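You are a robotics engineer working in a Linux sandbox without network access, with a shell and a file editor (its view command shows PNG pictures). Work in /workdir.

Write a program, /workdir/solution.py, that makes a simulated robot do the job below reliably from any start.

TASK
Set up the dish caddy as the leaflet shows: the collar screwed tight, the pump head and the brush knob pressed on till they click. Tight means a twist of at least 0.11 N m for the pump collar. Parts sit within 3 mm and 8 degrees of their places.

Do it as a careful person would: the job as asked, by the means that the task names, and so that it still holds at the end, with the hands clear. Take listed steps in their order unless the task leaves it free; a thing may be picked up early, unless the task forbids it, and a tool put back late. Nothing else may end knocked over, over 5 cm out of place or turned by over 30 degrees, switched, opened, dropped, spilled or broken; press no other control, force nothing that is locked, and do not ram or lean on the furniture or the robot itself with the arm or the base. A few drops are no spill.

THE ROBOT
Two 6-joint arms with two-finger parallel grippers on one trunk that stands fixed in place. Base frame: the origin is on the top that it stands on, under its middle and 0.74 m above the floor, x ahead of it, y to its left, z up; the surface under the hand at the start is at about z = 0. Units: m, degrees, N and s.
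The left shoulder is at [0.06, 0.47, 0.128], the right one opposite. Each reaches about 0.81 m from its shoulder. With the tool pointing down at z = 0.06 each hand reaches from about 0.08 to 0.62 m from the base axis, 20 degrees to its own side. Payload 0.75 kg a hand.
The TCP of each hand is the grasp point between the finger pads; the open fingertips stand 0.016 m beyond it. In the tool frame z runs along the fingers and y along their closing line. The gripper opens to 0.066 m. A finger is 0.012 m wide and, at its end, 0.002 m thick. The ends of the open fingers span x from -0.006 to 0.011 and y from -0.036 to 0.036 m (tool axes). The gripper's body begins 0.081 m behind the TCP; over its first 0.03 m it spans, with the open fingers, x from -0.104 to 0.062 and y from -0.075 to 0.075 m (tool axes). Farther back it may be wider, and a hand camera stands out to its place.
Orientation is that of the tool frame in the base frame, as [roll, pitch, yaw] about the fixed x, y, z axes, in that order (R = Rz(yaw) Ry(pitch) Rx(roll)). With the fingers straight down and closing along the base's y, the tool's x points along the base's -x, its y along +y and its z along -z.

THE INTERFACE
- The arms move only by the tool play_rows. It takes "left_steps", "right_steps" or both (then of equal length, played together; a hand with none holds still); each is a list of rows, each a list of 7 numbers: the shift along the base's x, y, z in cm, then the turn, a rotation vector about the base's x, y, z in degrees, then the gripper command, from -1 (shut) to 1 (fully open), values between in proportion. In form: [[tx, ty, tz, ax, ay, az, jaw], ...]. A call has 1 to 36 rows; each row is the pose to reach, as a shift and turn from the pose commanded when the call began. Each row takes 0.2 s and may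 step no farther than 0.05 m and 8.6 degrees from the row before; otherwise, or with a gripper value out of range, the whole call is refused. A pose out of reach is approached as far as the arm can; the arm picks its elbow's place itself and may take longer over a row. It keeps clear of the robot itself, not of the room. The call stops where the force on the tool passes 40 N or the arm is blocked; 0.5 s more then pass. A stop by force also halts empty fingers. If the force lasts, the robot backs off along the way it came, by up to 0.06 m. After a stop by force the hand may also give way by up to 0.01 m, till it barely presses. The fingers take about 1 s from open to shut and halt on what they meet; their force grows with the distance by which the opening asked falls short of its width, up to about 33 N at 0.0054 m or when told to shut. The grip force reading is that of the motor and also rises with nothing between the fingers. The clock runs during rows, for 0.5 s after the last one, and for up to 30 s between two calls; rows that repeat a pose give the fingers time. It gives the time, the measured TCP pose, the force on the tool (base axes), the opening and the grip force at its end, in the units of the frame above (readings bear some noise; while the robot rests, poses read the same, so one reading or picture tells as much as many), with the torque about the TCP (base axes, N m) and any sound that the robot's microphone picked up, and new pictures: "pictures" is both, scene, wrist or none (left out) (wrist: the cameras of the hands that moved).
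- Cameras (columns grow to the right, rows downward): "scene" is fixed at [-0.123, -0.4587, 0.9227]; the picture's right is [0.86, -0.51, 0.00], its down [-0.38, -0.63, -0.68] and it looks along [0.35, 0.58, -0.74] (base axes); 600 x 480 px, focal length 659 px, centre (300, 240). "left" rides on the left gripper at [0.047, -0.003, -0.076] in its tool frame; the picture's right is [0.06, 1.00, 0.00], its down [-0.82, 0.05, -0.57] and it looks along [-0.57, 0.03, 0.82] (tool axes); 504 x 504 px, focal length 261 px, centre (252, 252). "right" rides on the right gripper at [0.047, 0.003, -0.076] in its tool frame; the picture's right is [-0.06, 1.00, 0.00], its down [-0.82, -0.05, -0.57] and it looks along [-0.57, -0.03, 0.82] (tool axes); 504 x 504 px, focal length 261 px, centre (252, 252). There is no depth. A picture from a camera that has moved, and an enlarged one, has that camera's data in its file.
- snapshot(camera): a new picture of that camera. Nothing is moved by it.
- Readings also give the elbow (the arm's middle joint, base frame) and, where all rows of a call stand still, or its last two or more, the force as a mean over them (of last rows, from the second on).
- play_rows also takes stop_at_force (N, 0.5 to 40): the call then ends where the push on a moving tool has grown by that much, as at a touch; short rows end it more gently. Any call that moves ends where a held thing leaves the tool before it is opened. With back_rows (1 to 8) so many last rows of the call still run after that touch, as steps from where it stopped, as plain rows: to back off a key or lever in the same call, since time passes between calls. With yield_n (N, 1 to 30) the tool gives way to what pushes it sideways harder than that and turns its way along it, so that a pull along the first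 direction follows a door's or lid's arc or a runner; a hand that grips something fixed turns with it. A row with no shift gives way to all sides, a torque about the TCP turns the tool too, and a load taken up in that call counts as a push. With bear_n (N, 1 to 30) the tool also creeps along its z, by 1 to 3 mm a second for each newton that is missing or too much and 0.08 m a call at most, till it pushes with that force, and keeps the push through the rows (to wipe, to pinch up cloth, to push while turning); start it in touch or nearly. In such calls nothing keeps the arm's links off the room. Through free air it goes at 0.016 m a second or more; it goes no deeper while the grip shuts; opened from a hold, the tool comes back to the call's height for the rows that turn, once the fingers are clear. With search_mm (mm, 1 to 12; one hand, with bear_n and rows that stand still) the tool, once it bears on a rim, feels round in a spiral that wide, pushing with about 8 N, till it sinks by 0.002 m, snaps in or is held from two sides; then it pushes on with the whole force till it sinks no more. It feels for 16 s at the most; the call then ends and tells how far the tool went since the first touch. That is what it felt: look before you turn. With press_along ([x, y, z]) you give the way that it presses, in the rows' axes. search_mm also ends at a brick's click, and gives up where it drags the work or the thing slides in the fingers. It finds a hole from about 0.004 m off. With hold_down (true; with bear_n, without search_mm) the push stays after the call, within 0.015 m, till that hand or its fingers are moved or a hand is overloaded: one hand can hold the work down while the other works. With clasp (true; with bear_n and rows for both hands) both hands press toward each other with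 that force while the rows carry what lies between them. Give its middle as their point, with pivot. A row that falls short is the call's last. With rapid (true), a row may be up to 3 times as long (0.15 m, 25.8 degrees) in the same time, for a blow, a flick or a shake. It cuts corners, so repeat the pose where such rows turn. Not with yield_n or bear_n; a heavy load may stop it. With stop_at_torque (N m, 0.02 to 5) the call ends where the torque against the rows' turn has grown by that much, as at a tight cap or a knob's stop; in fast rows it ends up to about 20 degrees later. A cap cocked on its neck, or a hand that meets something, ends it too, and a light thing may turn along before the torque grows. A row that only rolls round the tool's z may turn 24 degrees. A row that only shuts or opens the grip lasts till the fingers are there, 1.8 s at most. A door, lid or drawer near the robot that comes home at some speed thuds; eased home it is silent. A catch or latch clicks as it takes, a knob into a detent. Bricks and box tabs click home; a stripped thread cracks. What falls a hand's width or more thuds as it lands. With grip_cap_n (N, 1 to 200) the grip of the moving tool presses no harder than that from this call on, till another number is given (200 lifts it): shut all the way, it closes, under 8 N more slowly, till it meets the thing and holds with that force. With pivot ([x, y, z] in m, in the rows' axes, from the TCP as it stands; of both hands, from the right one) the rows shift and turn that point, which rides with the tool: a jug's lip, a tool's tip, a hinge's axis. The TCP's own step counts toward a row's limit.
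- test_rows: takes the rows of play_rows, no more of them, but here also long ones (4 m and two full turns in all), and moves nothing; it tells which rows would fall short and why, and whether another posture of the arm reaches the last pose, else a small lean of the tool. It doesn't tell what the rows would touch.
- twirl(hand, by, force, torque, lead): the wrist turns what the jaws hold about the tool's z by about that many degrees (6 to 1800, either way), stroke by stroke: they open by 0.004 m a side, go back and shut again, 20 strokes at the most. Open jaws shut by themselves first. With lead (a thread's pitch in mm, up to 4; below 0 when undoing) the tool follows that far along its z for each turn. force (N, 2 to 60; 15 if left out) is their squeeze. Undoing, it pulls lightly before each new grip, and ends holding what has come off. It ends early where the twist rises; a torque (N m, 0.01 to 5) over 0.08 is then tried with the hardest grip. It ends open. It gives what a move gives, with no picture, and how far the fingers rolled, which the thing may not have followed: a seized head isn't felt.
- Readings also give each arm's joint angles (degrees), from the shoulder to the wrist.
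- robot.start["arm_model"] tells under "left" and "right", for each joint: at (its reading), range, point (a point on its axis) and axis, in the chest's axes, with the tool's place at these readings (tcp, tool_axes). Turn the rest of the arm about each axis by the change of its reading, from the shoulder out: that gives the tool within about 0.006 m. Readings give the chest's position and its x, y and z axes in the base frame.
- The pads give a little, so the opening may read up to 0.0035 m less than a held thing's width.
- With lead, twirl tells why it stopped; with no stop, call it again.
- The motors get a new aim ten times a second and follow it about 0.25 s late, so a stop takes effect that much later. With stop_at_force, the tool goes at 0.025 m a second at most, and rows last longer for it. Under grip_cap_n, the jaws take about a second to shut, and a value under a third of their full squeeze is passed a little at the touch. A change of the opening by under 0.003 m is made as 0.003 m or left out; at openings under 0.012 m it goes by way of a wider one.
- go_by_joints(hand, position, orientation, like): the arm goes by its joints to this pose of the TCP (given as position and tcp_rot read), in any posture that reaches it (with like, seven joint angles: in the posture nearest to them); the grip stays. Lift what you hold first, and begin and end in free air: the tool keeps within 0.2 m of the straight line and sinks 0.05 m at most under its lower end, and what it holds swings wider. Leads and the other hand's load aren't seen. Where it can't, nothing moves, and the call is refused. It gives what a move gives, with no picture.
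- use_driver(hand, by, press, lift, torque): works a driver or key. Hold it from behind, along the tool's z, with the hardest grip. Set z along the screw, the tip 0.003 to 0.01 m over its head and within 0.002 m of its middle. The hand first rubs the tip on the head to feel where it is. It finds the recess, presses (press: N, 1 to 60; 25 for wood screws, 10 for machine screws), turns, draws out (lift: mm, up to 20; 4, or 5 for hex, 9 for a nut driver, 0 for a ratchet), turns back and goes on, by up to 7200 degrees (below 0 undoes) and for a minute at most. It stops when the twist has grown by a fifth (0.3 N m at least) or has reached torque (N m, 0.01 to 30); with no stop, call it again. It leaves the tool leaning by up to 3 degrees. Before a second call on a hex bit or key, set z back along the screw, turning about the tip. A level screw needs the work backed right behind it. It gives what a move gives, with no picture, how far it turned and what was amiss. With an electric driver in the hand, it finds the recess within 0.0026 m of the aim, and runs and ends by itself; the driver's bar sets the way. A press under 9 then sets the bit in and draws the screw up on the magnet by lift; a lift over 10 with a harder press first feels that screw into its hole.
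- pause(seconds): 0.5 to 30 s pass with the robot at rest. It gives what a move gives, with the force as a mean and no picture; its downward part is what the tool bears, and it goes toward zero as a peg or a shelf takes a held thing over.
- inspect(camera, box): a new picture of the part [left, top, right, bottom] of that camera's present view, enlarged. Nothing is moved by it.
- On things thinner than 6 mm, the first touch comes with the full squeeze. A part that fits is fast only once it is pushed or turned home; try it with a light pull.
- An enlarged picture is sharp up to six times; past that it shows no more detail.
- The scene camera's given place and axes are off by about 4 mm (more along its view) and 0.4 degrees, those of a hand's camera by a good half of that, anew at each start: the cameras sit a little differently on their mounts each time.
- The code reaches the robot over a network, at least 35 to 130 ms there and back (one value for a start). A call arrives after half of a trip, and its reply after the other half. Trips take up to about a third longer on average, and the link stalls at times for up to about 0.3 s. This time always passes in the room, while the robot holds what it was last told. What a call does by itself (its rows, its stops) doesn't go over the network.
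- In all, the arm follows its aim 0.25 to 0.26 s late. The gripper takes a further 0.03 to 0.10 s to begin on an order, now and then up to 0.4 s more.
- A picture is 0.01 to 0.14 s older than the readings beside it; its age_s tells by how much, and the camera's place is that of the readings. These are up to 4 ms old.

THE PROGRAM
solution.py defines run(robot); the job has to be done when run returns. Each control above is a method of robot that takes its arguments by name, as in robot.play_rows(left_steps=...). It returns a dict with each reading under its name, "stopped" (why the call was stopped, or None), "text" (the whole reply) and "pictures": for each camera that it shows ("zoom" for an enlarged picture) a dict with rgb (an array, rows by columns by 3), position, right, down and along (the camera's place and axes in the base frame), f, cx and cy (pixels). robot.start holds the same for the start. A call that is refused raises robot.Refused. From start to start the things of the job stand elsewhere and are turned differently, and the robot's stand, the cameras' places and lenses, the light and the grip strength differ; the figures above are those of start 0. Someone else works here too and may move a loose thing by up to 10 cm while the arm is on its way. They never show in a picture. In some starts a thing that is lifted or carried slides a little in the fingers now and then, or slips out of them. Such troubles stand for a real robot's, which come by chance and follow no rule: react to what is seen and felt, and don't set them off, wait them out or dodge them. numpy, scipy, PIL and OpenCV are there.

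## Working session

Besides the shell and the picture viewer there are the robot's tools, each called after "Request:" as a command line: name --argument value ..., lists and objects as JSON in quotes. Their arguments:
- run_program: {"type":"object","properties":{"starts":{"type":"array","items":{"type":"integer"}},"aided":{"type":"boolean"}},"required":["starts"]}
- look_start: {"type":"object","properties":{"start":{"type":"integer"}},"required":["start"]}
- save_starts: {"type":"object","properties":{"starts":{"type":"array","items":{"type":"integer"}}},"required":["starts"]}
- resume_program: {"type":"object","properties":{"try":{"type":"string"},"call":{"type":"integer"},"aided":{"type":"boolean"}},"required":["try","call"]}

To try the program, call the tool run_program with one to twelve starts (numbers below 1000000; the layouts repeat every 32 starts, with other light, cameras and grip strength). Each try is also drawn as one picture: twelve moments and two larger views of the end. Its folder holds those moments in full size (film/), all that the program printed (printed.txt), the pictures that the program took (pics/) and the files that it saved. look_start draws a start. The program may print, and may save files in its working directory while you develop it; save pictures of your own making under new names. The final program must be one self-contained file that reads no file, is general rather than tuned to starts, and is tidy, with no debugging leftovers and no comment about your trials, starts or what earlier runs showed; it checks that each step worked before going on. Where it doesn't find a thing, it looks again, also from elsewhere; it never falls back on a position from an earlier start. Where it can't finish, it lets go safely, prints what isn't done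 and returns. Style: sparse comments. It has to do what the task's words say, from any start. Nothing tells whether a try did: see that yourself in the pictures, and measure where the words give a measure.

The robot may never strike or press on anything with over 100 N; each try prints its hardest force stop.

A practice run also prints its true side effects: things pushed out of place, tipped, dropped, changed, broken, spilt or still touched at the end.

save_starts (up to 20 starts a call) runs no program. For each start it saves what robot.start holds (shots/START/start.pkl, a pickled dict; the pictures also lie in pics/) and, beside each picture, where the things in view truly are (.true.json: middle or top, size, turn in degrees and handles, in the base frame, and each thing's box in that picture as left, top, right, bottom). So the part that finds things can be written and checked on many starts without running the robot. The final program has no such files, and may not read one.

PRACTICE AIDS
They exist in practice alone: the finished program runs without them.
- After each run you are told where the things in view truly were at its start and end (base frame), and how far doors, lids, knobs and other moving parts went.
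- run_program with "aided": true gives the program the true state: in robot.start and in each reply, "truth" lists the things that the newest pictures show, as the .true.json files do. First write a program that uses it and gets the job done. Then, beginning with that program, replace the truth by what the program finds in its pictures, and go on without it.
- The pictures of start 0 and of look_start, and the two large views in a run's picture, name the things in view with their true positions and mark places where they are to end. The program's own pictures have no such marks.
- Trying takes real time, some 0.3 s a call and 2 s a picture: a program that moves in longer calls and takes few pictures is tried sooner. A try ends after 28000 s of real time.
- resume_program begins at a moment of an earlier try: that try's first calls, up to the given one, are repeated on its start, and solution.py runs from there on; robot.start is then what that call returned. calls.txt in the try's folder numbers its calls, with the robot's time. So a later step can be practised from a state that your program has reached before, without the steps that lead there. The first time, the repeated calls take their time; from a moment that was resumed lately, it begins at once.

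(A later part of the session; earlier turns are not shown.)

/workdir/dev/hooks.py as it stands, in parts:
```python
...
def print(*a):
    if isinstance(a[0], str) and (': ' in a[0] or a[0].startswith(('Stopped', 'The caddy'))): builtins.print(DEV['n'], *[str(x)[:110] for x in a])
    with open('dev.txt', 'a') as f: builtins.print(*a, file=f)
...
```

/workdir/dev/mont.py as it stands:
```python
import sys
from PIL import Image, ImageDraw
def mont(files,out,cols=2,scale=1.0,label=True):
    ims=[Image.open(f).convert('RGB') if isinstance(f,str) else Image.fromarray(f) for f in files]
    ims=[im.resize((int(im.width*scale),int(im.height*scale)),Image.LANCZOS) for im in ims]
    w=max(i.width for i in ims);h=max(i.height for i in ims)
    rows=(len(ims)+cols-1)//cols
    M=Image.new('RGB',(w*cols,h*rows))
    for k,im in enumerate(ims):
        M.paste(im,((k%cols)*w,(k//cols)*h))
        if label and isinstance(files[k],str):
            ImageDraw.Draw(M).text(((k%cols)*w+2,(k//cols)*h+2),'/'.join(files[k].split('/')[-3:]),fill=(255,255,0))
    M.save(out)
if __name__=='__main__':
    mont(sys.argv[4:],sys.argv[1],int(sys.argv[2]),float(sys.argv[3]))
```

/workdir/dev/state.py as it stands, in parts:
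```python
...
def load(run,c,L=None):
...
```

Request:
run_program --starts '[256,257,258,259,260,261,262,263,264,265,266,267]'

```text
start 256: the program ran to its end; ended at 747 s after 405 calls; force stops 0; side effects: none; picture: runs/037_start256/film.png
truly, at the start (base frame, m): stoneware caddy middle [0.341, 0.173, 0.017], turned -99.0 degrees; amber soap bottle middle [0.367, 0.381, 0.052], turned -152.0 degrees; soap pump middle [0.241, 0.318, 0.068], turned -87.0 degrees; drip cup middle [0.45, 0.041, 0.013], turned -90.0 degrees; pot brush middle [0.19, 0.078, 0.023], turned 93.0 degrees; sponge basket middle [0.204, -0.063, 0.023], turned -106.0 degrees; dry orange sponge middle [0.359, 0.012, 0.036], turned -25.0 degrees; pump collar middle [0.449, 0.34, 0.008], turned -163.0 degrees; pump head middle [0.229, 0.159, 0.009], turned -87.0 degrees; brush knob middle [0.462, -0.088, 0.014], turned 104.0 degrees; burr ring middle [0.405, -0.415, 0.012], turned -90.0 degrees; shaft bridge middle [0.325, -0.42, 0.008], turned -90.0 degrees; mill case middle [0.365, -0.29, 0.037], turned -90.0 degrees; coffee mill leaflet middle [0.614, -0.29, 0.133], turned -90.0 degrees; wooden pump holder middle [0.241, 0.318, 0.023], turned -87.0 degrees; burr shaft middle [0.415, -0.18, 0.052], turned -90.0 degrees
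truly, at the end (base frame, m): stoneware caddy middle [0.342, 0.172, 0.017], turned -99.0 degrees; amber soap bottle middle [0.353, 0.235, 0.058], turned 171.0 degrees; soap pump middle [0.352, 0.235, 0.079], turned -90.0 degrees; drip cup middle [0.341, 0.169, 0.033], turned 83.0 degrees; pot brush middle [0.341, 0.169, 0.046], turned 97.0 degrees; sponge basket middle [0.331, 0.105, 0.029], turned -99.0 degrees; dry orange sponge middle [0.33, 0.106, 0.045], turned 81.0 degrees; pump collar middle [0.353, 0.235, 0.106], turned 103.0 degrees; pump head middle [0.34, 0.237, 0.138], turned -99.0 degrees; brush knob middle [0.341, 0.169, 0.073], turned -157.0 degrees; mill crank middle [0.255, -0.427, 0.019], turned -90.0 degrees; shaft bridge middle [0.325, -0.42, 0.008], turned -90.0 degrees; burr ring middle [0.405, -0.415, 0.012], turned -90.0 degrees; mill case middle [0.365, -0.29, 0.037], turned -90.0 degrees; wooden pump holder middle [0.242, 0.318, 0.023], turned -87.0 degrees; grounds drawer middle [0.245, -0.292, 0.018], turned 0.0 degrees
The caddy is set up.

start 257: the program ran to its end; ended at 702 s after 362 calls; force stops 0; side effects: none; picture: runs/037_start257/film.png
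truly, at the start (base frame, m): stoneware caddy middle [0.327, 0.17, 0.017], turned -90.0 degrees; amber soap bottle middle [0.33, 0.489, 0.052], turned 4.0 degrees; soap pump middle [0.394, 0.396, 0.068], turned -64.0 degrees; drip cup middle [0.262, 0.372, 0.013], turned -5.0 degrees; pot brush middle [0.45, 0.126, 0.023], turned 58.0 degrees; sponge basket middle [0.431, -0.003, 0.023], turned -85.0 degrees; dry orange sponge middle [0.323, 0.019, 0.036], turned 58.0 degrees; pump collar middle [0.463, 0.366, 0.008], turned -3.0 degrees; pump head middle [0.233, 0.247, 0.009], turned 89.0 degrees; brush knob middle [0.176, -0.011, 0.014], turned 74.0 degrees; bean hopper middle [0.265, -0.115, 0.017], turned -90.0 degrees; knurled grind nut middle [0.35, -0.12, 0.005], turned -90.0 degrees; burr shaft middle [0.415, -0.13, 0.052], turned -90.0 degrees; wooden pump holder middle [0.394, 0.396, 0.023], turned -64.0 degrees; mill case middle [0.365, -0.24, 0.037], turned -90.0 degrees; grounds drawer middle [0.245, -0.242, 0.018], turned 0.0 degrees
truly, at the end (base frame, m): stoneware caddy middle [0.328, 0.169, 0.017], turned -90.0 degrees; amber soap bottle middle [0.329, 0.232, 0.058], turned 0.0 degrees; soap pump middle [0.328, 0.233, 0.079], turned -102.0 degrees; drip cup middle [0.328, 0.164, 0.033], turned -46.0 degrees; pot brush middle [0.328, 0.163, 0.046], turned 108.0 degrees; sponge basket middle [0.328, 0.1, 0.029], turned -90.0 degrees; dry orange sponge middle [0.327, 0.101, 0.045], turned 90.0 degrees; pump collar middle [0.329, 0.232, 0.106], turned 93.0 degrees; pump head middle [0.316, 0.233, 0.139], turned -90.0 degrees; brush knob middle [0.328, 0.163, 0.073], turned -24.0 degrees; wooden pump holder middle [0.394, 0.396, 0.023], turned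 -64.0 degrees; mill crank middle [0.255, -0.377, 0.019], turned -90.0 degrees; shaft bridge middle [0.325, -0.37, 0.008], turned -90.0 degrees; burr ring middle [0.405, -0.365, 0.012], turned -90.0 degrees; mill case middle [0.365, -0.24, 0.037], turned -90.0 degrees; grounds drawer middle [0.245, -0.242, 0.018], turned 0.0 degrees
The caddy is set up.

start 258: the program ran to its end; ended at 686 s after 374 calls; force stops 0; side effects: none; picture: runs/037_start258/film.png
truly, at the start (base frame, m): stoneware caddy middle [0.377, 0.212, 0.017], turned -77.0 degrees; amber soap bottle middle [0.256, 0.088, 0.052], turned -86.0 degrees; soap pump middle [0.345, 0.384, 0.068], turned -107.0 degrees; drip cup middle [0.125, 0.257, 0.013], turned -50.0 degrees; pot brush middle [0.321, -0.021, 0.023], turned 126.0 degrees; sponge basket middle [0.177, 0.139, 0.023], turned -29.0 degrees; dry orange sponge middle [0.413, 0.041, 0.036], turned 137.0 degrees; pump collar middle [0.373, 0.499, 0.008], turned -93.0 degrees; pump head middle [0.275, 0.179, 0.009], turned 168.0 degrees; brush knob middle [0.34, 0.067, 0.014], turned 47.0 degrees; burr ring middle [0.405, -0.365, 0.012], turned -90.0 degrees; shaft bridge middle [0.325, -0.37, 0.008], turned -90.0 degrees; mill case middle [0.365, -0.24, 0.037], turned -90.0 degrees; wooden pump holder middle [0.345, 0.384, 0.023], turned -107.0 degrees; coffee mill leaflet middle [0.614, -0.24, 0.133], turned -90.0 degrees; grounds drawer middle [0.245, -0.242, 0.018], turned 0.0 degrees
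truly, at the end (base frame, m): stoneware caddy middle [0.378, 0.212, 0.017], turned -77.0 degrees; amber soap bottle middle [0.364, 0.274, 0.058], turned -77.0 degrees; soap pump middle [0.364, 0.274, 0.079], turned -127.0 degrees; drip cup middle [0.379, 0.208, 0.033], turned -17.0 degrees; pot brush middle [0.38, 0.209, 0.046], turned 33.0 degrees; sponge basket middle [0.394, 0.146, 0.029], turned -77.0 degrees; dry orange sponge middle [0.394, 0.146, 0.045], turned -77.0 degrees; pump collar middle [0.364, 0.274, 0.106], turned -132.0 degrees; pump head middle [0.352, 0.271, 0.138], turned -77.0 degrees; brush knob middle [0.38, 0.209, 0.073], turned -168.0 degrees; wooden pump holder middle [0.346, 0.384, 0.023], turned -107.0 degrees; mill crank middle [0.255, -0.377, 0.019], turned -90.0 degrees; shaft bridge middle [0.325, -0.37, 0.008], turned -90.0 degrees; burr ring middle [0.405, -0.365, 0.012], turned -90.0 degrees; mill case middle [0.365, -0.24, 0.037], turned -90.0 degrees; dish caddy leaflet middle [0.566, 0.299, 0.133], turned -90.0 degrees
The caddy is set up.

start 259: the program ran to its end; ended at 764 s after 411 calls; force stops 0; side effects: none; picture: runs/037_start259/film.png
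truly, at the start (base frame, m): stoneware caddy middle [0.348, 0.218, 0.017], turned -97.0 degrees; amber soap bottle middle [0.195, 0.221, 0.052], turned -17.0 degrees; soap pump middle [0.369, 0.404, 0.068], turned -120.0 degrees; drip cup middle [0.087, 0.237, 0.013], turned 85.0 degrees; pot brush middle [0.165, -0.023, 0.023], turned 165.0 degrees; sponge basket middle [0.237, 0.058, 0.023], turned -110.0 degrees; dry orange sponge middle [0.457, 0.313, 0.036], turned 148.0 degrees; pump collar middle [0.406, 0.52, 0.008], turned 73.0 degrees; pump head middle [0.46, 0.425, 0.009], turned 7.0 degrees; brush knob middle [0.322, 0.056, 0.014], turned 91.0 degrees; burr ring middle [0.405, -0.365, 0.012], turned -90.0 degrees; shaft bridge middle [0.325, -0.37, 0.008], turned -90.0 degrees; mill case middle [0.365, -0.24, 0.037], turned -90.0 degrees; wooden pump holder middle [0.369, 0.404, 0.023], turned -120.0 degrees; coffee mill leaflet middle [0.614, -0.24, 0.133], turned -90.0 degrees; burr shaft middle [0.415, -0.13, 0.052], turned -90.0 degrees
truly, at the end (base frame, m): stoneware caddy middle [0.348, 0.217, 0.017], turned -97.0 degrees; amber soap bottle middle [0.357, 0.28, 0.058], turned 82.0 degrees; drip cup middle [0.348, 0.213, 0.033], turned 108.0 degrees; pot brush middle [0.348, 0.212, 0.046], turned 5.0 degrees; sponge basket middle [0.34, 0.15, 0.029], turned 83.0 degrees; dry orange sponge middle [0.339, 0.15, 0.045], turned 83.0 degrees; pump collar middle [0.357, 0.28, 0.106], turned 91.0 degrees; pump head middle [0.344, 0.282, 0.138], turned -97.0 degrees; brush knob middle [0.348, 0.212, 0.073], turned 80.0 degrees; wooden pump holder middle [0.369, 0.404, 0.023], turned -120.0 degrees; mill crank middle [0.255, -0.377, 0.019], turned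 -90.0 degrees; shaft bridge middle [0.325, -0.37, 0.008], turned -90.0 degrees; burr ring middle [0.405, -0.365, 0.012], turned -90.0 degrees; mill case middle [0.365, -0.24, 0.037], turned -90.0 degrees; grounds drawer middle [0.245, -0.242, 0.018], turned 0.0 degrees; coarse strainer middle [0.3, 0.72, 0.019], turned -90.0 degrees
basket: stopped in row 7 (left hand): the held thing left the tool; the commanded pose is now the measured one
The caddy is set up.

start 260: the program ran to its end; ended at 756 s after 390 calls; force stops 0; side effects: none; picture: runs/037_start260/film.png
truly, at the start (base frame, m): stoneware caddy middle [0.195, 0.225, 0.017], turned 2.0 degrees; amber soap bottle middle [0.344, 0.139, 0.052], turned 91.0 degrees; soap pump middle [0.213, 0.392, 0.068], turned -102.0 degrees; drip cup middle [0.447, 0.358, 0.013], turned -101.0 degrees; pot brush middle [0.135, 0.051, 0.023], turned 52.0 degrees; sponge basket middle [0.443, 0.063, 0.023], turned 99.0 degrees; dry orange sponge middle [0.308, -0.042, 0.036], turned -74.0 degrees; pump collar middle [0.231, 0.087, 0.008], turned -78.0 degrees; pump head middle [0.338, 0.242, 0.009], turned 59.0 degrees; brush knob middle [0.219, 0.031, 0.014], turned -17.0 degrees; burr ring middle [0.405, -0.365, 0.012], turned -90.0 degrees; shaft bridge middle [0.325, -0.37, 0.008], turned -90.0 degrees; mill crank middle [0.255, -0.377, 0.019], turned -90.0 degrees; mill case middle [0.365, -0.24, 0.037], turned -90.0 degrees; coffee mill leaflet middle [0.614, -0.24, 0.133], turned -90.0 degrees; grounds drawer middle [0.245, -0.242, 0.018], turned 0.0 degrees
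truly, at the end (base frame, m): stoneware caddy middle [0.195, 0.224, 0.017], turned 2.0 degrees; amber soap bottle middle [0.131, 0.222, 0.058], turned 91.0 degrees; soap pump middle [0.131, 0.222, 0.079], turned -143.0 degrees; drip cup middle [0.199, 0.224, 0.033], turned -167.0 degrees; pot brush middle [0.2, 0.224, 0.046], turned 57.0 degrees; sponge basket middle [0.263, 0.226, 0.029], turned -178.0 degrees; dry orange sponge middle [0.262, 0.228, 0.045], turned -178.0 degrees; pump collar middle [0.131, 0.222, 0.106], turned -92.0 degrees; pump head middle [0.131, 0.209, 0.139], turned 2.0 degrees; brush knob middle [0.2, 0.224, 0.073], turned -160.0 degrees; mill crank middle [0.255, -0.377, 0.019], turned -90.0 degrees; wooden pump holder middle [0.213, 0.392, 0.023], turned -102.0 degrees; shaft bridge middle [0.325, -0.37, 0.008], turned -90.0 degrees; burr ring middle [0.405, -0.365, 0.012], turned -90.0 degrees; mill case middle [0.365, -0.24, 0.037], turned -90.0 degrees; coarse strainer middle [0.3, 0.72, 0.019], turned -90.0 degrees
The caddy is set up.

start 261: the program ran to its end; ended at 719 s after 392 calls; force stops 0; side effects: none; picture: runs/037_start261/film.png
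truly, at the start (base frame, m): stoneware caddy middle [0.275, 0.252, 0.017], turned -89.0 degrees; amber soap bottle middle [0.195, 0.083, 0.052], turned -136.0 degrees; soap pump middle [0.331, 0.405, 0.068], turned -124.0 degrees; drip cup middle [0.154, 0.28, 0.013], turned -129.0 degrees; pot brush middle [0.288, -0.066, 0.023], turned 90.0 degrees; sponge basket middle [0.407, 0.125, 0.023], turned -164.0 degrees; dry orange sponge middle [0.305, 0.094, 0.036], turned 68.0 degrees; pump collar middle [0.415, 0.253, 0.008], turned 44.0 degrees; pump head middle [0.188, -0.001, 0.009], turned -118.0 degrees; brush knob middle [0.096, 0.174, 0.014], turned 21.0 degrees; burr ring middle [0.355, -0.365, 0.012], turned -90.0 degrees; wooden pump holder middle [0.331, 0.405, 0.023], turned -124.0 degrees; mill case middle [0.315, -0.24, 0.037], turned -90.0 degrees; coffee mill leaflet middle [0.564, -0.24, 0.133], turned -90.0 degrees; dish caddy leaflet middle [0.564, 0.21, 0.133], turned -90.0 degrees; grounds drawer middle [0.195, -0.242, 0.018], turned 0.0 degrees
truly, at the end (base frame, m): stoneware caddy middle [0.276, 0.251, 0.017], turned -90.0 degrees; amber soap bottle middle [0.276, 0.315, 0.058], turned -180.0 degrees; soap pump middle [0.276, 0.314, 0.079], turned -136.0 degrees; drip cup middle [0.276, 0.247, 0.033], turned -75.0 degrees; pot brush middle [0.276, 0.247, 0.046], turned -32.0 degrees; sponge basket middle [0.277, 0.183, 0.029], turned -89.0 degrees; dry orange sponge middle [0.275, 0.184, 0.045], turned 90.0 degrees; pump collar middle [0.276, 0.315, 0.106], turned 164.0 degrees; pump head middle [0.264, 0.314, 0.138], turned -89.0 degrees; brush knob middle [0.276, 0.247, 0.073], turned 58.0 degrees; wooden pump holder middle [0.332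, 0.405, 0.023], turned -124.0 degrees; burr ring middle [0.355, -0.365, 0.012], turned -90.0 degrees; shaft bridge middle [0.275, -0.37, 0.008], turned -90.0 degrees; mill case middle [0.315, -0.24, 0.037], turned -90.0 degrees; coarse strainer middle [0.25, 0.72, 0.019], turned -90.0 degrees; coffee mill leaflet middle [0.564, -0.24, 0.133], turned -90.0 degrees
The caddy is set up.

start 262: the program ran to its end; ended at 750 s after 407 calls; force stops 0; side effects: none; picture: runs/037_start262/film.png
truly, at the start (base frame, m): stoneware caddy middle [0.344, 0.183, 0.017], turned 13.0 degrees; amber soap bottle middle [0.395, 0.358, 0.052], turned 58.0 degrees; soap pump middle [0.264, 0.359, 0.068], turned -98.0 degrees; drip cup middle [0.084, 0.235, 0.013], turned 69.0 degrees; pot brush middle [0.19, 0.185, 0.023], turned 117.0 degrees; sponge basket middle [0.317, 0.021, 0.023], turned -74.0 degrees; dry orange sponge middle [0.291, -0.093, 0.036], turned -179.0 degrees; pump collar middle [0.156, 0.058, 0.008], turned 179.0 degrees; pump head middle [0.412, 0.053, 0.009], turned 93.0 degrees; brush knob middle [0.09, 0.002, 0.014], turned 108.0 degrees; bean hopper middle [0.215, -0.165, 0.017], turned -90.0 degrees; burr shaft middle [0.365, -0.18, 0.052], turned -90.0 degrees; knurled grind nut middle [0.3, -0.17, 0.005], turned -90.0 degrees; wooden pump holder middle [0.264, 0.359, 0.023], turned -98.0 degrees; dish caddy leaflet middle [0.564, 0.16, 0.133], turned -90.0 degrees; mill case middle [0.315, -0.29, 0.037], turned -90.0 degrees
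truly, at the end (base frame, m): stoneware caddy middle [0.344, 0.182, 0.017], turned 13.0 degrees; amber soap bottle middle [0.283, 0.169, 0.058], turned 13.0 degrees; drip cup middle [0.349, 0.183, 0.033], turned 143.0 degrees; pot brush middle [0.349, 0.183, 0.046], turned -81.0 degrees; sponge basket middle [0.411, 0.197, 0.029], turned -167.0 degrees; dry orange sponge middle [0.411, 0.196, 0.045], turned -167.0 degrees; pump collar middle [0.283, 0.169, 0.106], turned -175.0 degrees; pump head middle [0.285, 0.157, 0.138], turned 12.0 degrees; brush knob middle [0.349, 0.183, 0.073], turned 142.0 degrees; burr ring middle [0.355, -0.415, 0.012], turned -90.0 degrees; shaft bridge middle [0.275, -0.42, 0.008], turned -90.0 degrees; wooden pump holder middle [0.263, 0.359, 0.023], turned -98.0 degrees; mill crank middle [0.205, -0.427, 0.019], turned -90.0 degrees; mill case middle [0.315, -0.29, 0.037], turned -90.0 degrees; coarse strainer middle [0.25, 0.67, 0.019], turned -90.0 degrees; coffee mill leaflet middle [0.564, -0.29, 0.133], turned -90.0 degrees
The caddy is set up.

start 263: the program ran to its end; ended at 736 s after 410 calls; force stops 0; side effects: none; picture: runs/037_start263/film.png
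truly, at the start (base frame, m): stoneware caddy middle [0.384, 0.202, 0.017], turned 160.0 degrees; amber soap bottle middle [0.445, 0.36, 0.052], turned -91.0 degrees; soap pump middle [0.296, 0.37, 0.068], turned -100.0 degrees; drip cup middle [0.181, 0.243, 0.013], turned -102.0 degrees; pot brush middle [0.342, 0.05, 0.023], turned -149.0 degrees; sponge basket middle [0.371, -0.057, 0.023], turned -99.0 degrees; dry orange sponge middle [0.114, 0.144, 0.036], turned 101.0 degrees; pump collar middle [0.211, 0.363, 0.008], turned 90.0 degrees; pump head middle [0.137, 0.34, 0.009], turned -87.0 degrees; brush knob middle [0.413, 0.07, 0.014], turned 149.0 degrees; burr ring middle [0.405, -0.365, 0.012], turned -90.0 degrees; shaft bridge middle [0.325, -0.37, 0.008], turned -90.0 degrees; wooden pump holder middle [0.296, 0.37, 0.023], turned -100.0 degrees; mill case middle [0.365, -0.24, 0.037], turned -90.0 degrees; coffee mill leaflet middle [0.614, -0.24, 0.133], turned -90.0 degrees; grounds drawer middle [0.245, -0.242, 0.018], turned 0.0 degrees
truly, at the end (base frame, m): stoneware caddy middle [0.384, 0.201, 0.017], turned 160.0 degrees; amber soap bottle middle [0.444, 0.179, 0.058], turned -110.0 degrees; soap pump middle [0.444, 0.179, 0.079], turned -111.0 degrees; drip cup middle [0.38, 0.202, 0.033], turned 168.0 degrees; pot brush middle [0.381, 0.202, 0.046], turned -99.0 degrees; sponge basket middle [0.32, 0.225, 0.029], turned 160.0 degrees; dry orange sponge middle [0.32, 0.225, 0.045], turned 160.0 degrees; pump collar middle [0.444, 0.179, 0.106], turned 74.0 degrees; pump head middle [0.448, 0.191, 0.138], turned 160.0 degrees; brush knob middle [0.381, 0.202, 0.073], turned -155.0 degrees; wooden pump holder middle [0.297, 0.369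, 0.023], turned -99.0 degrees; mill crank middle [0.255, -0.377, 0.019], turned -90.0 degrees; shaft bridge middle [0.325, -0.37, 0.008], turned -90.0 degrees; burr ring middle [0.405, -0.365, 0.012], turned -90.0 degrees; mill case middle [0.365, -0.24, 0.037], turned -90.0 degrees; coarse strainer middle [0.3, 0.72, 0.019], turned -90.0 degrees
The caddy is set up.

start 264: the program ran to its end; ended at 773 s after 413 calls; force stops 0; side effects: none; picture: runs/037_start264/film.png
truly, at the start (base frame, m): stoneware caddy middle [0.305, 0.207, 0.017], turned -124.0 degrees; amber soap bottle middle [0.385, 0.461, 0.052], turned -125.0 degrees; soap pump middle [0.269, 0.353, 0.068], turned -88.0 degrees; drip cup middle [0.364, -0.093, 0.013], turned 29.0 degrees; pot brush middle [0.097, 0.346, 0.023], turned -120.0 degrees; sponge basket middle [0.282, 0.037, 0.023], turned -123.0 degrees; dry orange sponge middle [0.39, 0.0, 0.036], turned -162.0 degrees; pump collar middle [0.107, 0.137, 0.008], turned 145.0 degrees; pump head middle [0.109, 0.245, 0.009], turned 67.0 degrees; brush knob middle [0.266, -0.063, 0.014], turned 104.0 degrees; burr ring middle [0.355, -0.415, 0.012], turned -90.0 degrees; wooden pump holder middle [0.269, 0.353, 0.023], turned -88.0 degrees; mill case middle [0.315, -0.29, 0.037], turned -90.0 degrees; coffee mill leaflet middle [0.564, -0.29, 0.133], turned -90.0 degrees; grounds drawer middle [0.195, -0.292, 0.018], turned 0.0 degrees; burr shaft middle [0.365, -0.18, 0.052], turned -90.0 degrees
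truly, at the end (base frame, m): stoneware caddy middle [0.306, 0.206, 0.017], turned -124.0 degrees; amber soap bottle middle [0.343, 0.26, 0.058], turned -124.0 degrees; soap pump middle [0.343, 0.26, 0.079], turned -96.0 degrees; drip cup middle [0.305, 0.203, 0.033], turned 78.0 degrees; pot brush middle [0.306, 0.203, 0.046], turned -107.0 degrees; sponge basket middle [0.268, 0.149, 0.029], turned -124.0 degrees; dry orange sponge middle [0.268, 0.149, 0.045], turned -124.0 degrees; pump collar middle [0.343, 0.26, 0.106], turned -172.0 degrees; pump head middle [0.332, 0.267, 0.138], turned -124.0 degrees; brush knob middle [0.306, 0.203, 0.073], turned -151.0 degrees; burr ring middle [0.355, -0.415, 0.012], turned -90.0 degrees; shaft bridge middle [0.275, -0.42, 0.008], turned -90.0 degrees; wooden pump holder middle [0.269, 0.354, 0.023], turned -87.0 degrees; mill case middle [0.315, -0.29, 0.037], turned -90.0 degrees; coarse strainer middle [0.25, 0.67, 0.019], turned -90.0 degrees; coffee mill leaflet middle [0.564, -0.29, 0.133], turned -90.0 degrees
The caddy is set up.

start 265: the program ran to its end; ended at 700 s after 394 calls; force stops 0; side effects: none; picture: runs/037_start265/film.png
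truly, at the start (base frame, m): stoneware caddy middle [0.293, 0.155, 0.017], turned -90.0 degrees; amber soap bottle middle [0.375, 0.352, 0.052], turned 108.0 degrees; soap pump middle [0.179, 0.348, 0.068], turned -75.0 degrees; drip cup middle [0.083, 0.149, 0.013], turned 176.0 degrees; pot brush middle [0.388, 0.159, 0.023], turned -132.0 degrees; sponge basket middle [0.178, -0.078, 0.023], turned -97.0 degrees; dry orange sponge middle [0.148, 0.05, 0.036], turned 78.0 degrees; pump collar middle [0.181, 0.137, 0.008], turned -170.0 degrees; pump head middle [0.297, 0.294, 0.009], turned 59.0 degrees; brush knob middle [0.215, -0.017, 0.014], turned -92.0 degrees; burr ring middle [0.355, -0.415, 0.012], turned -90.0 degrees; shaft bridge middle [0.275, -0.42, 0.008], turned -90.0 degrees; mill case middle [0.315, -0.29, 0.037], turned -90.0 degrees; coffee mill leaflet middle [0.564, -0.29, 0.133], turned -90.0 degrees; mill crank middle [0.205, -0.427, 0.019], turned -90.0 degrees; grounds drawer middle [0.195, -0.292, 0.018], turned 0.0 degrees
truly, at the end (base frame, m): stoneware caddy middle [0.293, 0.155, 0.017], turned -90.0 degrees; amber soap bottle middle [0.294, 0.218, 0.058], turned 90.0 degrees; soap pump middle [0.294, 0.218, 0.079], turned -109.0 degrees; drip cup middle [0.294, 0.15, 0.033], turned -148.0 degrees; pot brush middle [0.294, 0.151, 0.046], turned -126.0 degrees; sponge basket middle [0.294, 0.086, 0.029], turned -90.0 degrees; dry orange sponge middle [0.294, 0.087, 0.045], turned 91.0 degrees; pump collar middle [0.294, 0.218, 0.106], turned -151.0 degrees; pump head middle [0.281, 0.218, 0.138], turned -89.0 degrees; brush knob middle [0.294, 0.151, 0.073], turned -173.0 degrees; burr ring middle [0.355, -0.415, 0.012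], turned -90.0 degrees; shaft bridge middle [0.275, -0.42, 0.008], turned -90.0 degrees; mill crank middle [0.205, -0.427, 0.019], turned -90.0 degrees; mill case middle [0.315, -0.29, 0.037], turned -90.0 degrees; wooden pump holder middle [0.179, 0.348, 0.023], turned -75.0 degrees; coarse strainer middle [0.25, 0.67, 0.019], turned -90.0 degrees
The caddy is set up.

start 266: the program ran to its end; ended at 760 s after 416 calls; force stops 0; side effects: none; picture: runs/037_start266/film.png
truly, at the start (base frame, m): stoneware caddy middle [0.39, 0.177, 0.017], turned -107.0 degrees; amber soap bottle middle [0.369, 0.44, 0.052], turned -98.0 degrees; soap pump middle [0.319, 0.344, 0.068], turned -94.0 degrees; drip cup middle [0.226, 0.273, 0.013], turned -49.0 degrees; pot brush middle [0.154, 0.175, 0.023], turned -94.0 degrees; sponge basket middle [0.261, 0.148, 0.023], turned 153.0 degrees; dry orange sponge middle [0.222, 0.043, 0.036], turned 60.0 degrees; pump collar middle [0.234, 0.372, 0.008], turned 166.0 degrees; pump head middle [0.384, -0.037, 0.009], turned -94.0 degrees; brush knob middle [0.249, -0.034, 0.014], turned 172.0 degrees; burr ring middle [0.405, -0.365, 0.012], turned -90.0 degrees; shaft bridge middle [0.325, -0.37, 0.008], turned -90.0 degrees; wooden pump holder middle [0.319, 0.344, 0.023], turned -94.0 degrees; mill case middle [0.365, -0.24, 0.037], turned -90.0 degrees; coffee mill leaflet middle [0.614, -0.24, 0.133], turned -90.0 degrees; grounds drawer middle [0.245, -0.242, 0.018], turned 0.0 degrees
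truly, at the end (base frame, m): stoneware caddy middle [0.391, 0.177, 0.017], turned -107.0 degrees; amber soap bottle middle [0.41, 0.238, 0.058], turned -107.0 degrees; soap pump middle [0.411, 0.238, 0.079], turned -104.0 degrees; drip cup middle [0.39, 0.173, 0.033], turned -76.0 degrees; pot brush middle [0.39, 0.173, 0.046], turned -84.0 degrees; sponge basket middle [0.371, 0.111, 0.029], turned -107.0 degrees; dry orange sponge middle [0.371, 0.111, 0.045], turned 73.0 degrees; pump collar middle [0.41, 0.238, 0.106], turned 158.0 degrees; pump head middle [0.399, 0.242, 0.138], turned -106.0 degrees; brush knob middle [0.39, 0.173, 0.073], turned 23.0 degrees; mill crank middle [0.255, -0.377, 0.019], turned -90.0 degrees; wooden pump holder middle [0.32, 0.344, 0.023], turned -94.0 degrees; shaft bridge middle [0.325, -0.37, 0.008], turned -90.0 degrees; burr ring middle [0.405, -0.365, 0.012], turned -90.0 degrees; mill case middle [0.365, -0.24, 0.037], turned -90.0 degrees; grounds drawer middle [0.245, -0.242, 0.018], turned 0.0 degrees
The caddy is set up.

start 267: the program ran to its end; ended at 683 s after 373 calls; force stops 0; side effects: none; picture: runs/037_start267/film.png
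truly, at the start (base frame, m): stoneware caddy middle [0.346, 0.226, 0.017], turned -94.0 degrees; amber soap bottle middle [0.442, 0.427, 0.052], turned -27.0 degrees; soap pump middle [0.326, 0.398, 0.068], turned -104.0 degrees; drip cup middle [0.243, 0.312, 0.013], turned 96.0 degrees; pot brush middle [0.256, 0.071, 0.023], turned 39.0 degrees; sponge basket middle [0.398, 0.005, 0.023], turned 51.0 degrees; dry orange sponge middle [0.448, 0.174, 0.036], turned 167.0 degrees; pump collar middle [0.321, 0.53, 0.008], turned -59.0 degrees; pump head middle [0.17, 0.057, 0.009], turned -148.0 degrees; brush knob middle [0.203, -0.021, 0.014], turned 17.0 degrees; burr ring middle [0.405, -0.365, 0.012], turned -90.0 degrees; shaft bridge middle [0.325, -0.37, 0.008], turned -90.0 degrees; wooden pump holder middle [0.326, 0.398, 0.023], turned -104.0 degrees; mill crank middle [0.255, -0.377, 0.019], turned -90.0 degrees; mill case middle [0.365, -0.24, 0.037], turned -90.0 degrees; coffee mill leaflet middle [0.614, -0.24, 0.133], turned -90.0 degrees
truly, at the end (base frame, m): stoneware caddy middle [0.347, 0.225, 0.017], turned -94.0 degrees; amber soap bottle middle [0.352, 0.289, 0.058], turned 86.0 degrees; soap pump middle [0.352, 0.289, 0.079], turned -122.0 degrees; drip cup middle [0.347, 0.221, 0.033], turned -170.0 degrees; pot brush middle [0.345, 0.221, 0.046], turned 48.0 degrees; sponge basket middle [0.342, 0.157, 0.029], turned 87.0 degrees; dry orange sponge middle [0.342, 0.157, 0.045], turned 87.0 degrees; pump collar middle [0.352, 0.289, 0.106], turned -39.0 degrees; pump head middle [0.339, 0.29, 0.138], turned -94.0 degrees; brush knob middle [0.345, 0.221, 0.073], turned -85.0 degrees; wooden pump holder middle [0.328, 0.398, 0.023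], turned -104.0 degrees; mill crank middle [0.255, -0.377, 0.019], turned -90.0 degrees; shaft bridge middle [0.325, -0.37, 0.008], turned -90.0 degrees; burr ring middle [0.405, -0.365, 0.012], turned -90.0 degrees; mill case middle [0.365, -0.24, 0.037], turned -90.0 degrees; grounds drawer middle [0.245, -0.242, 0.018], turned 0.0 degrees
The caddy is set up.
```

```bash
cd /workdir && cp solution.py tmp/final_v9.py && ls runs/037_start259 && cat > tmp/ends.py <<'EOF'
import numpy as np
# start: caddy xy yaw; bottle xy yaw; cup xy; brush xy; basket xy yaw; sponge xy yaw; head xy yaw   (mm, deg; from the true end states)
E={256:((342,172,-99),(353,235,171),(341,169),(341,169),(331,105,-99),(330,106,81),(340,237,-99)),
257:((328,169,-90),(329,232,0),(328,164),(328,163),(328,100,-90),(327,101,90),(316,233,-90)),
258:((378,212,-77),(364,274,-77),(379,208),(380,209),(394,146,-77),(394,146,-77),(352,271,-77)),
259:((348,217,-97),(357,280,82),(348,213),(348,212),(340,150,83),(339,150,83),(344,282,-97)),
260:((195,224,2),(131,222,91),(199,224),(200,224),(263,226,-178),(262,228,-178),(131,209,2)),
261:((276,251,-90),(276,315,-180),(276,247),(276,247),(277,183,-89),(275,184,90),(264,314,-89)),
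262:((344,182,13),(283,169,13),(349,183),(349,183),(411,197,-167),(411,196,-167),(285,157,12)),
263:((384,201,160),(444,179,-110),(380,202),(381,202),(320,225,160),(320,225,160),(448,191,160)),
264:((306,206,-124),(343,260,-124),(305,203),(306,203),(268,149,-124),(268,149,-124),(332,267,-124)),
265:((293,155,-90),(294,218,90),(294,150),(294,151),(294,86,-90),(294,87,91),(281,218,-89)),
266:((391,177,-107),(410,238,-107),(390,173),(390,173),(371,111,-107),(371,111,73),(399,242,-106)),
267:((347,225,-94),(352,289,86),(347,221),(345,221),(342,157,87),(342,157,87),(339,290,-94))}
w=lambda a,p:(a+p/2)%p-p/2
for s,(c,*ps) in E.items():
    a=np.radians(c[2]);R=np.array([[np.cos(a),np.sin(a)],[-np.sin(a),np.cos(a)]])
    at=[(-64,0),(4,0),(4,0),(68,0),(68,0),(-64,-12.3)]
    off=[np.hypot(*(R@(np.array(p[:2])-c[:2])-t)) for p,t in zip(ps,at)]
    print(s,np.round(off,1),[w(ps[i][2]-c[2],p) for i,p in((0,90),(3,180),(4,180),(5,360))])
EOF
python3 tmp/ends.py
```

```text
calls.txt
film
film.png
pics
printed.txt
solution.py
256 [1.  1.  1.  0.4 1.8 0.2] [0.0, 0.0, 0.0, 0.0]
257 [1.4 1.  2.  1.  1.  0.3] [0.0, 0.0, 0.0, 0.0]
258 [0.5 0.1 1.4 0.7 0.7 0.7] [0.0, 0.0, 0.0, 0.0]
259 [1.3 0.5 1.1 0.6 0.9 0.4] [-1.0, 0.0, 0.0, 0.0]
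260 [0.2 0.1 1.  0.4 1.9 0.7] [-1.0, 0.0, 0.0, 0.0]
261 [0.  0.  0.  1.  1.4 1. ] [0.0, 1.0, 0.0, 1.0]
262 [1.9 1.1 1.1 0.8 1.5 1.5] [0.0, 0.0, 0.0, -1.0]
263 [0.2 0.4 0.8 0.7 0.7 0.5] [0.0, 0.0, 0.0, 0.0]
264 [1.5 1.3 2.3 0.6 0.6 1.1] [0.0, 0.0, 0.0, 0.0]
265 [1.4 1.4 1.  1.4 1.  1. ] [0.0, 0.0, 1.0, 1.0]
266 [0.4 0.2 0.2 1.  1.  1.1] [0.0, 0.0, 0.0, 1.0]
267 [0.6 0.3 1.7 0.3 0.3 0.4] [0.0, 1.0, 1.0, 0.0]
```

View /workdir/runs/037_start259/film.png

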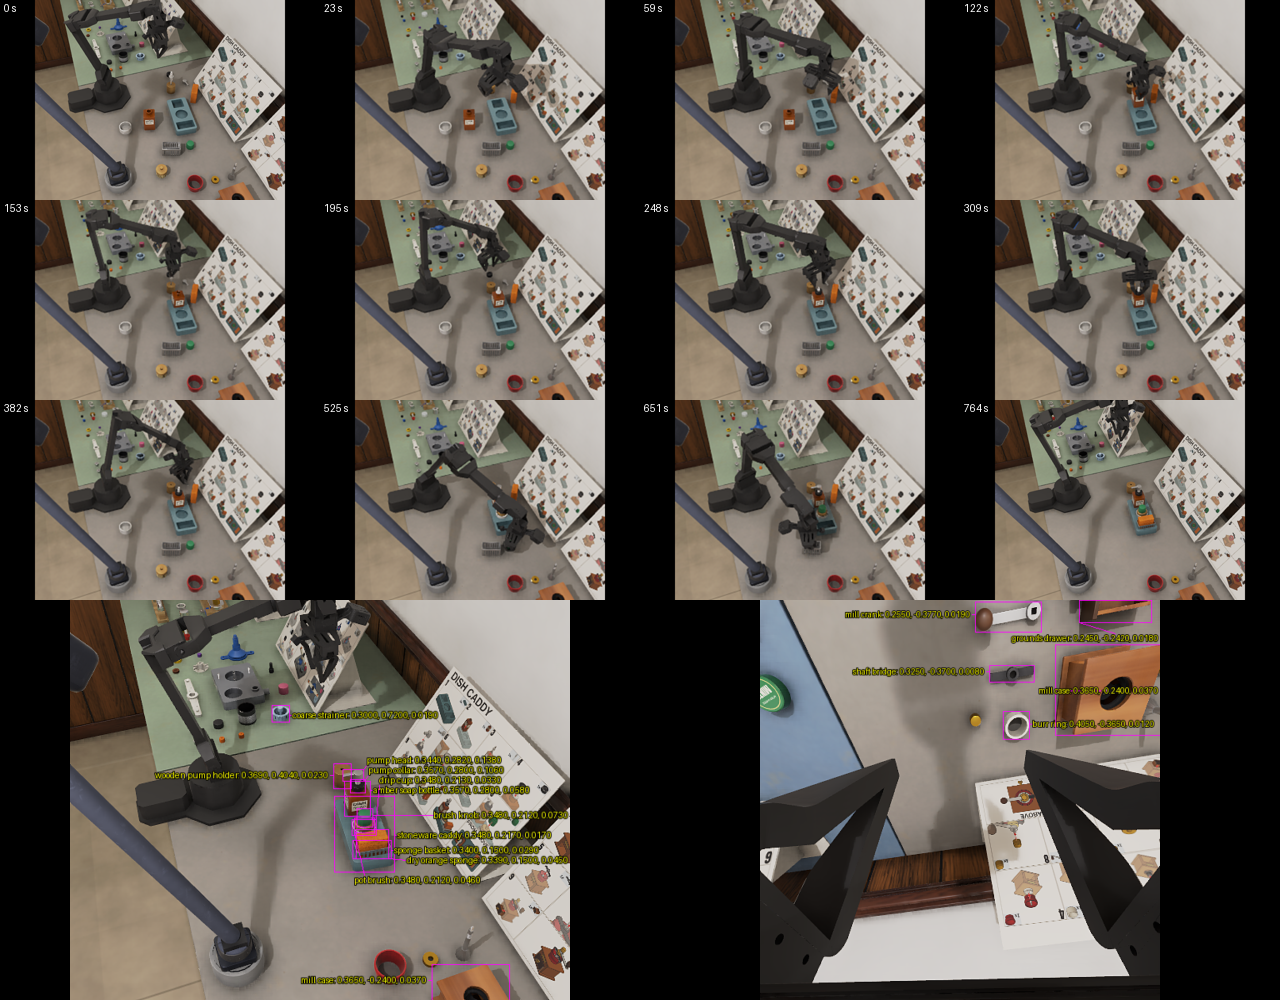

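```bash
cd /workdir && ls tmp/*.png | head -50; ls runs | head -20; ls runs/001*/pics runs/002*/pics 2>/dev/null | head -40; python3 - <<'EOF'
import json
d=json.load(open('/workdir/shots/0/pics/'+sorted(__import__('os').listdir('/workdir/shots/0/pics'))[-1])) if False else None
import glob
f=sorted(glob.glob('/workdir/shots/0/**/*.true.json',recursive=True))
print(f)
for t in json.load(open(f[-1])) if isinstance(json.load(open(f[-1])),list) else json.load(open(f[-1])).values():
    s=json.dumps(t)
    if any(k in s for k in ('bottle','basket','sponge','caddy')): print(s[:700])
EOF
```

```text
tmp/a.png
tmp/b.png
tmp/c.png
tmp/m.png
tmp/m1.png
tmp/m2.png
001_start0
004_start0
004_start32
005_start5
006_start0
006_start1
006_start13
006_start2
006_start7
007_start2
008_start2
009_start2
009_start3
010_start2
011_start2
012_start2
013_start100
013_start108
013_start128
014_start100
runs/001_start0/pics:
000_left.json
000_left.png
000_right.json
000_right.png
000_scene.json
000_scene.png
001_zoom.json
001_zoom.png
002_zoom.json
002_zoom.png
003_zoom.json
003_zoom.png
004_zoom.json
004_zoom.png
005_zoom.json
005_zoom.png
006_zoom.json
006_zoom.png
007_zoom.json
007_zoom.png
008_zoom.json
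008_zoom.png
009_zoom.json
009_zoom.png
['/workdir/shots/0/pics/000_left.true.json', '/workdir/shots/0/pics/000_right.true.json', '/workdir/shots/0/pics/000_scene.true.json']
[{"name": "stoneware caddy", "centre": [0.341, 0.173, 0.017], "size": [0.194, 0.094, 0.034], "yaw": -99.0, "tilt": 0, "foot_top_z": [0.0, 0.034], "box": [303, 213, 392, 314]}, {"name": "amber soap bottle", "centre": [0.367, 0.381, 0.052], "size": [0.05, 0.05, 0.103], "yaw": -152.0, "tilt": 0, "foot_top_z": [0.0, 0.103], "box": [282, 150, 316, 205]}, {"name": "soap pump", "centre": [0.241, 0.318, 0.068], "size": [0.024, 0.024, 0.12], "yaw": -87.0, "tilt": 0, "foot_top_z": [0.008, 0.128], "box": [249, 186, 263, 222]}, {"name": "drip cup", "centre": [0.45, 0.041, 0.013], "size": [0.054, 0.054, 0.026], "yaw": -90.0, "tilt": 0, "foot_top_z": [0.0, 0.026], "box": [422, 272, 455, 305]}, {"name": "p
```

```bash
cd /workdir && python3 dev/mont.py tmp/m.png 3 0.75 runs/001_start0/pics/00[1-9]_zoom.png && python3 -c "
from PIL import Image; print(Image.open('/workdir/tmp/m.png').size)"
```

```text
(1350, 1080)
```

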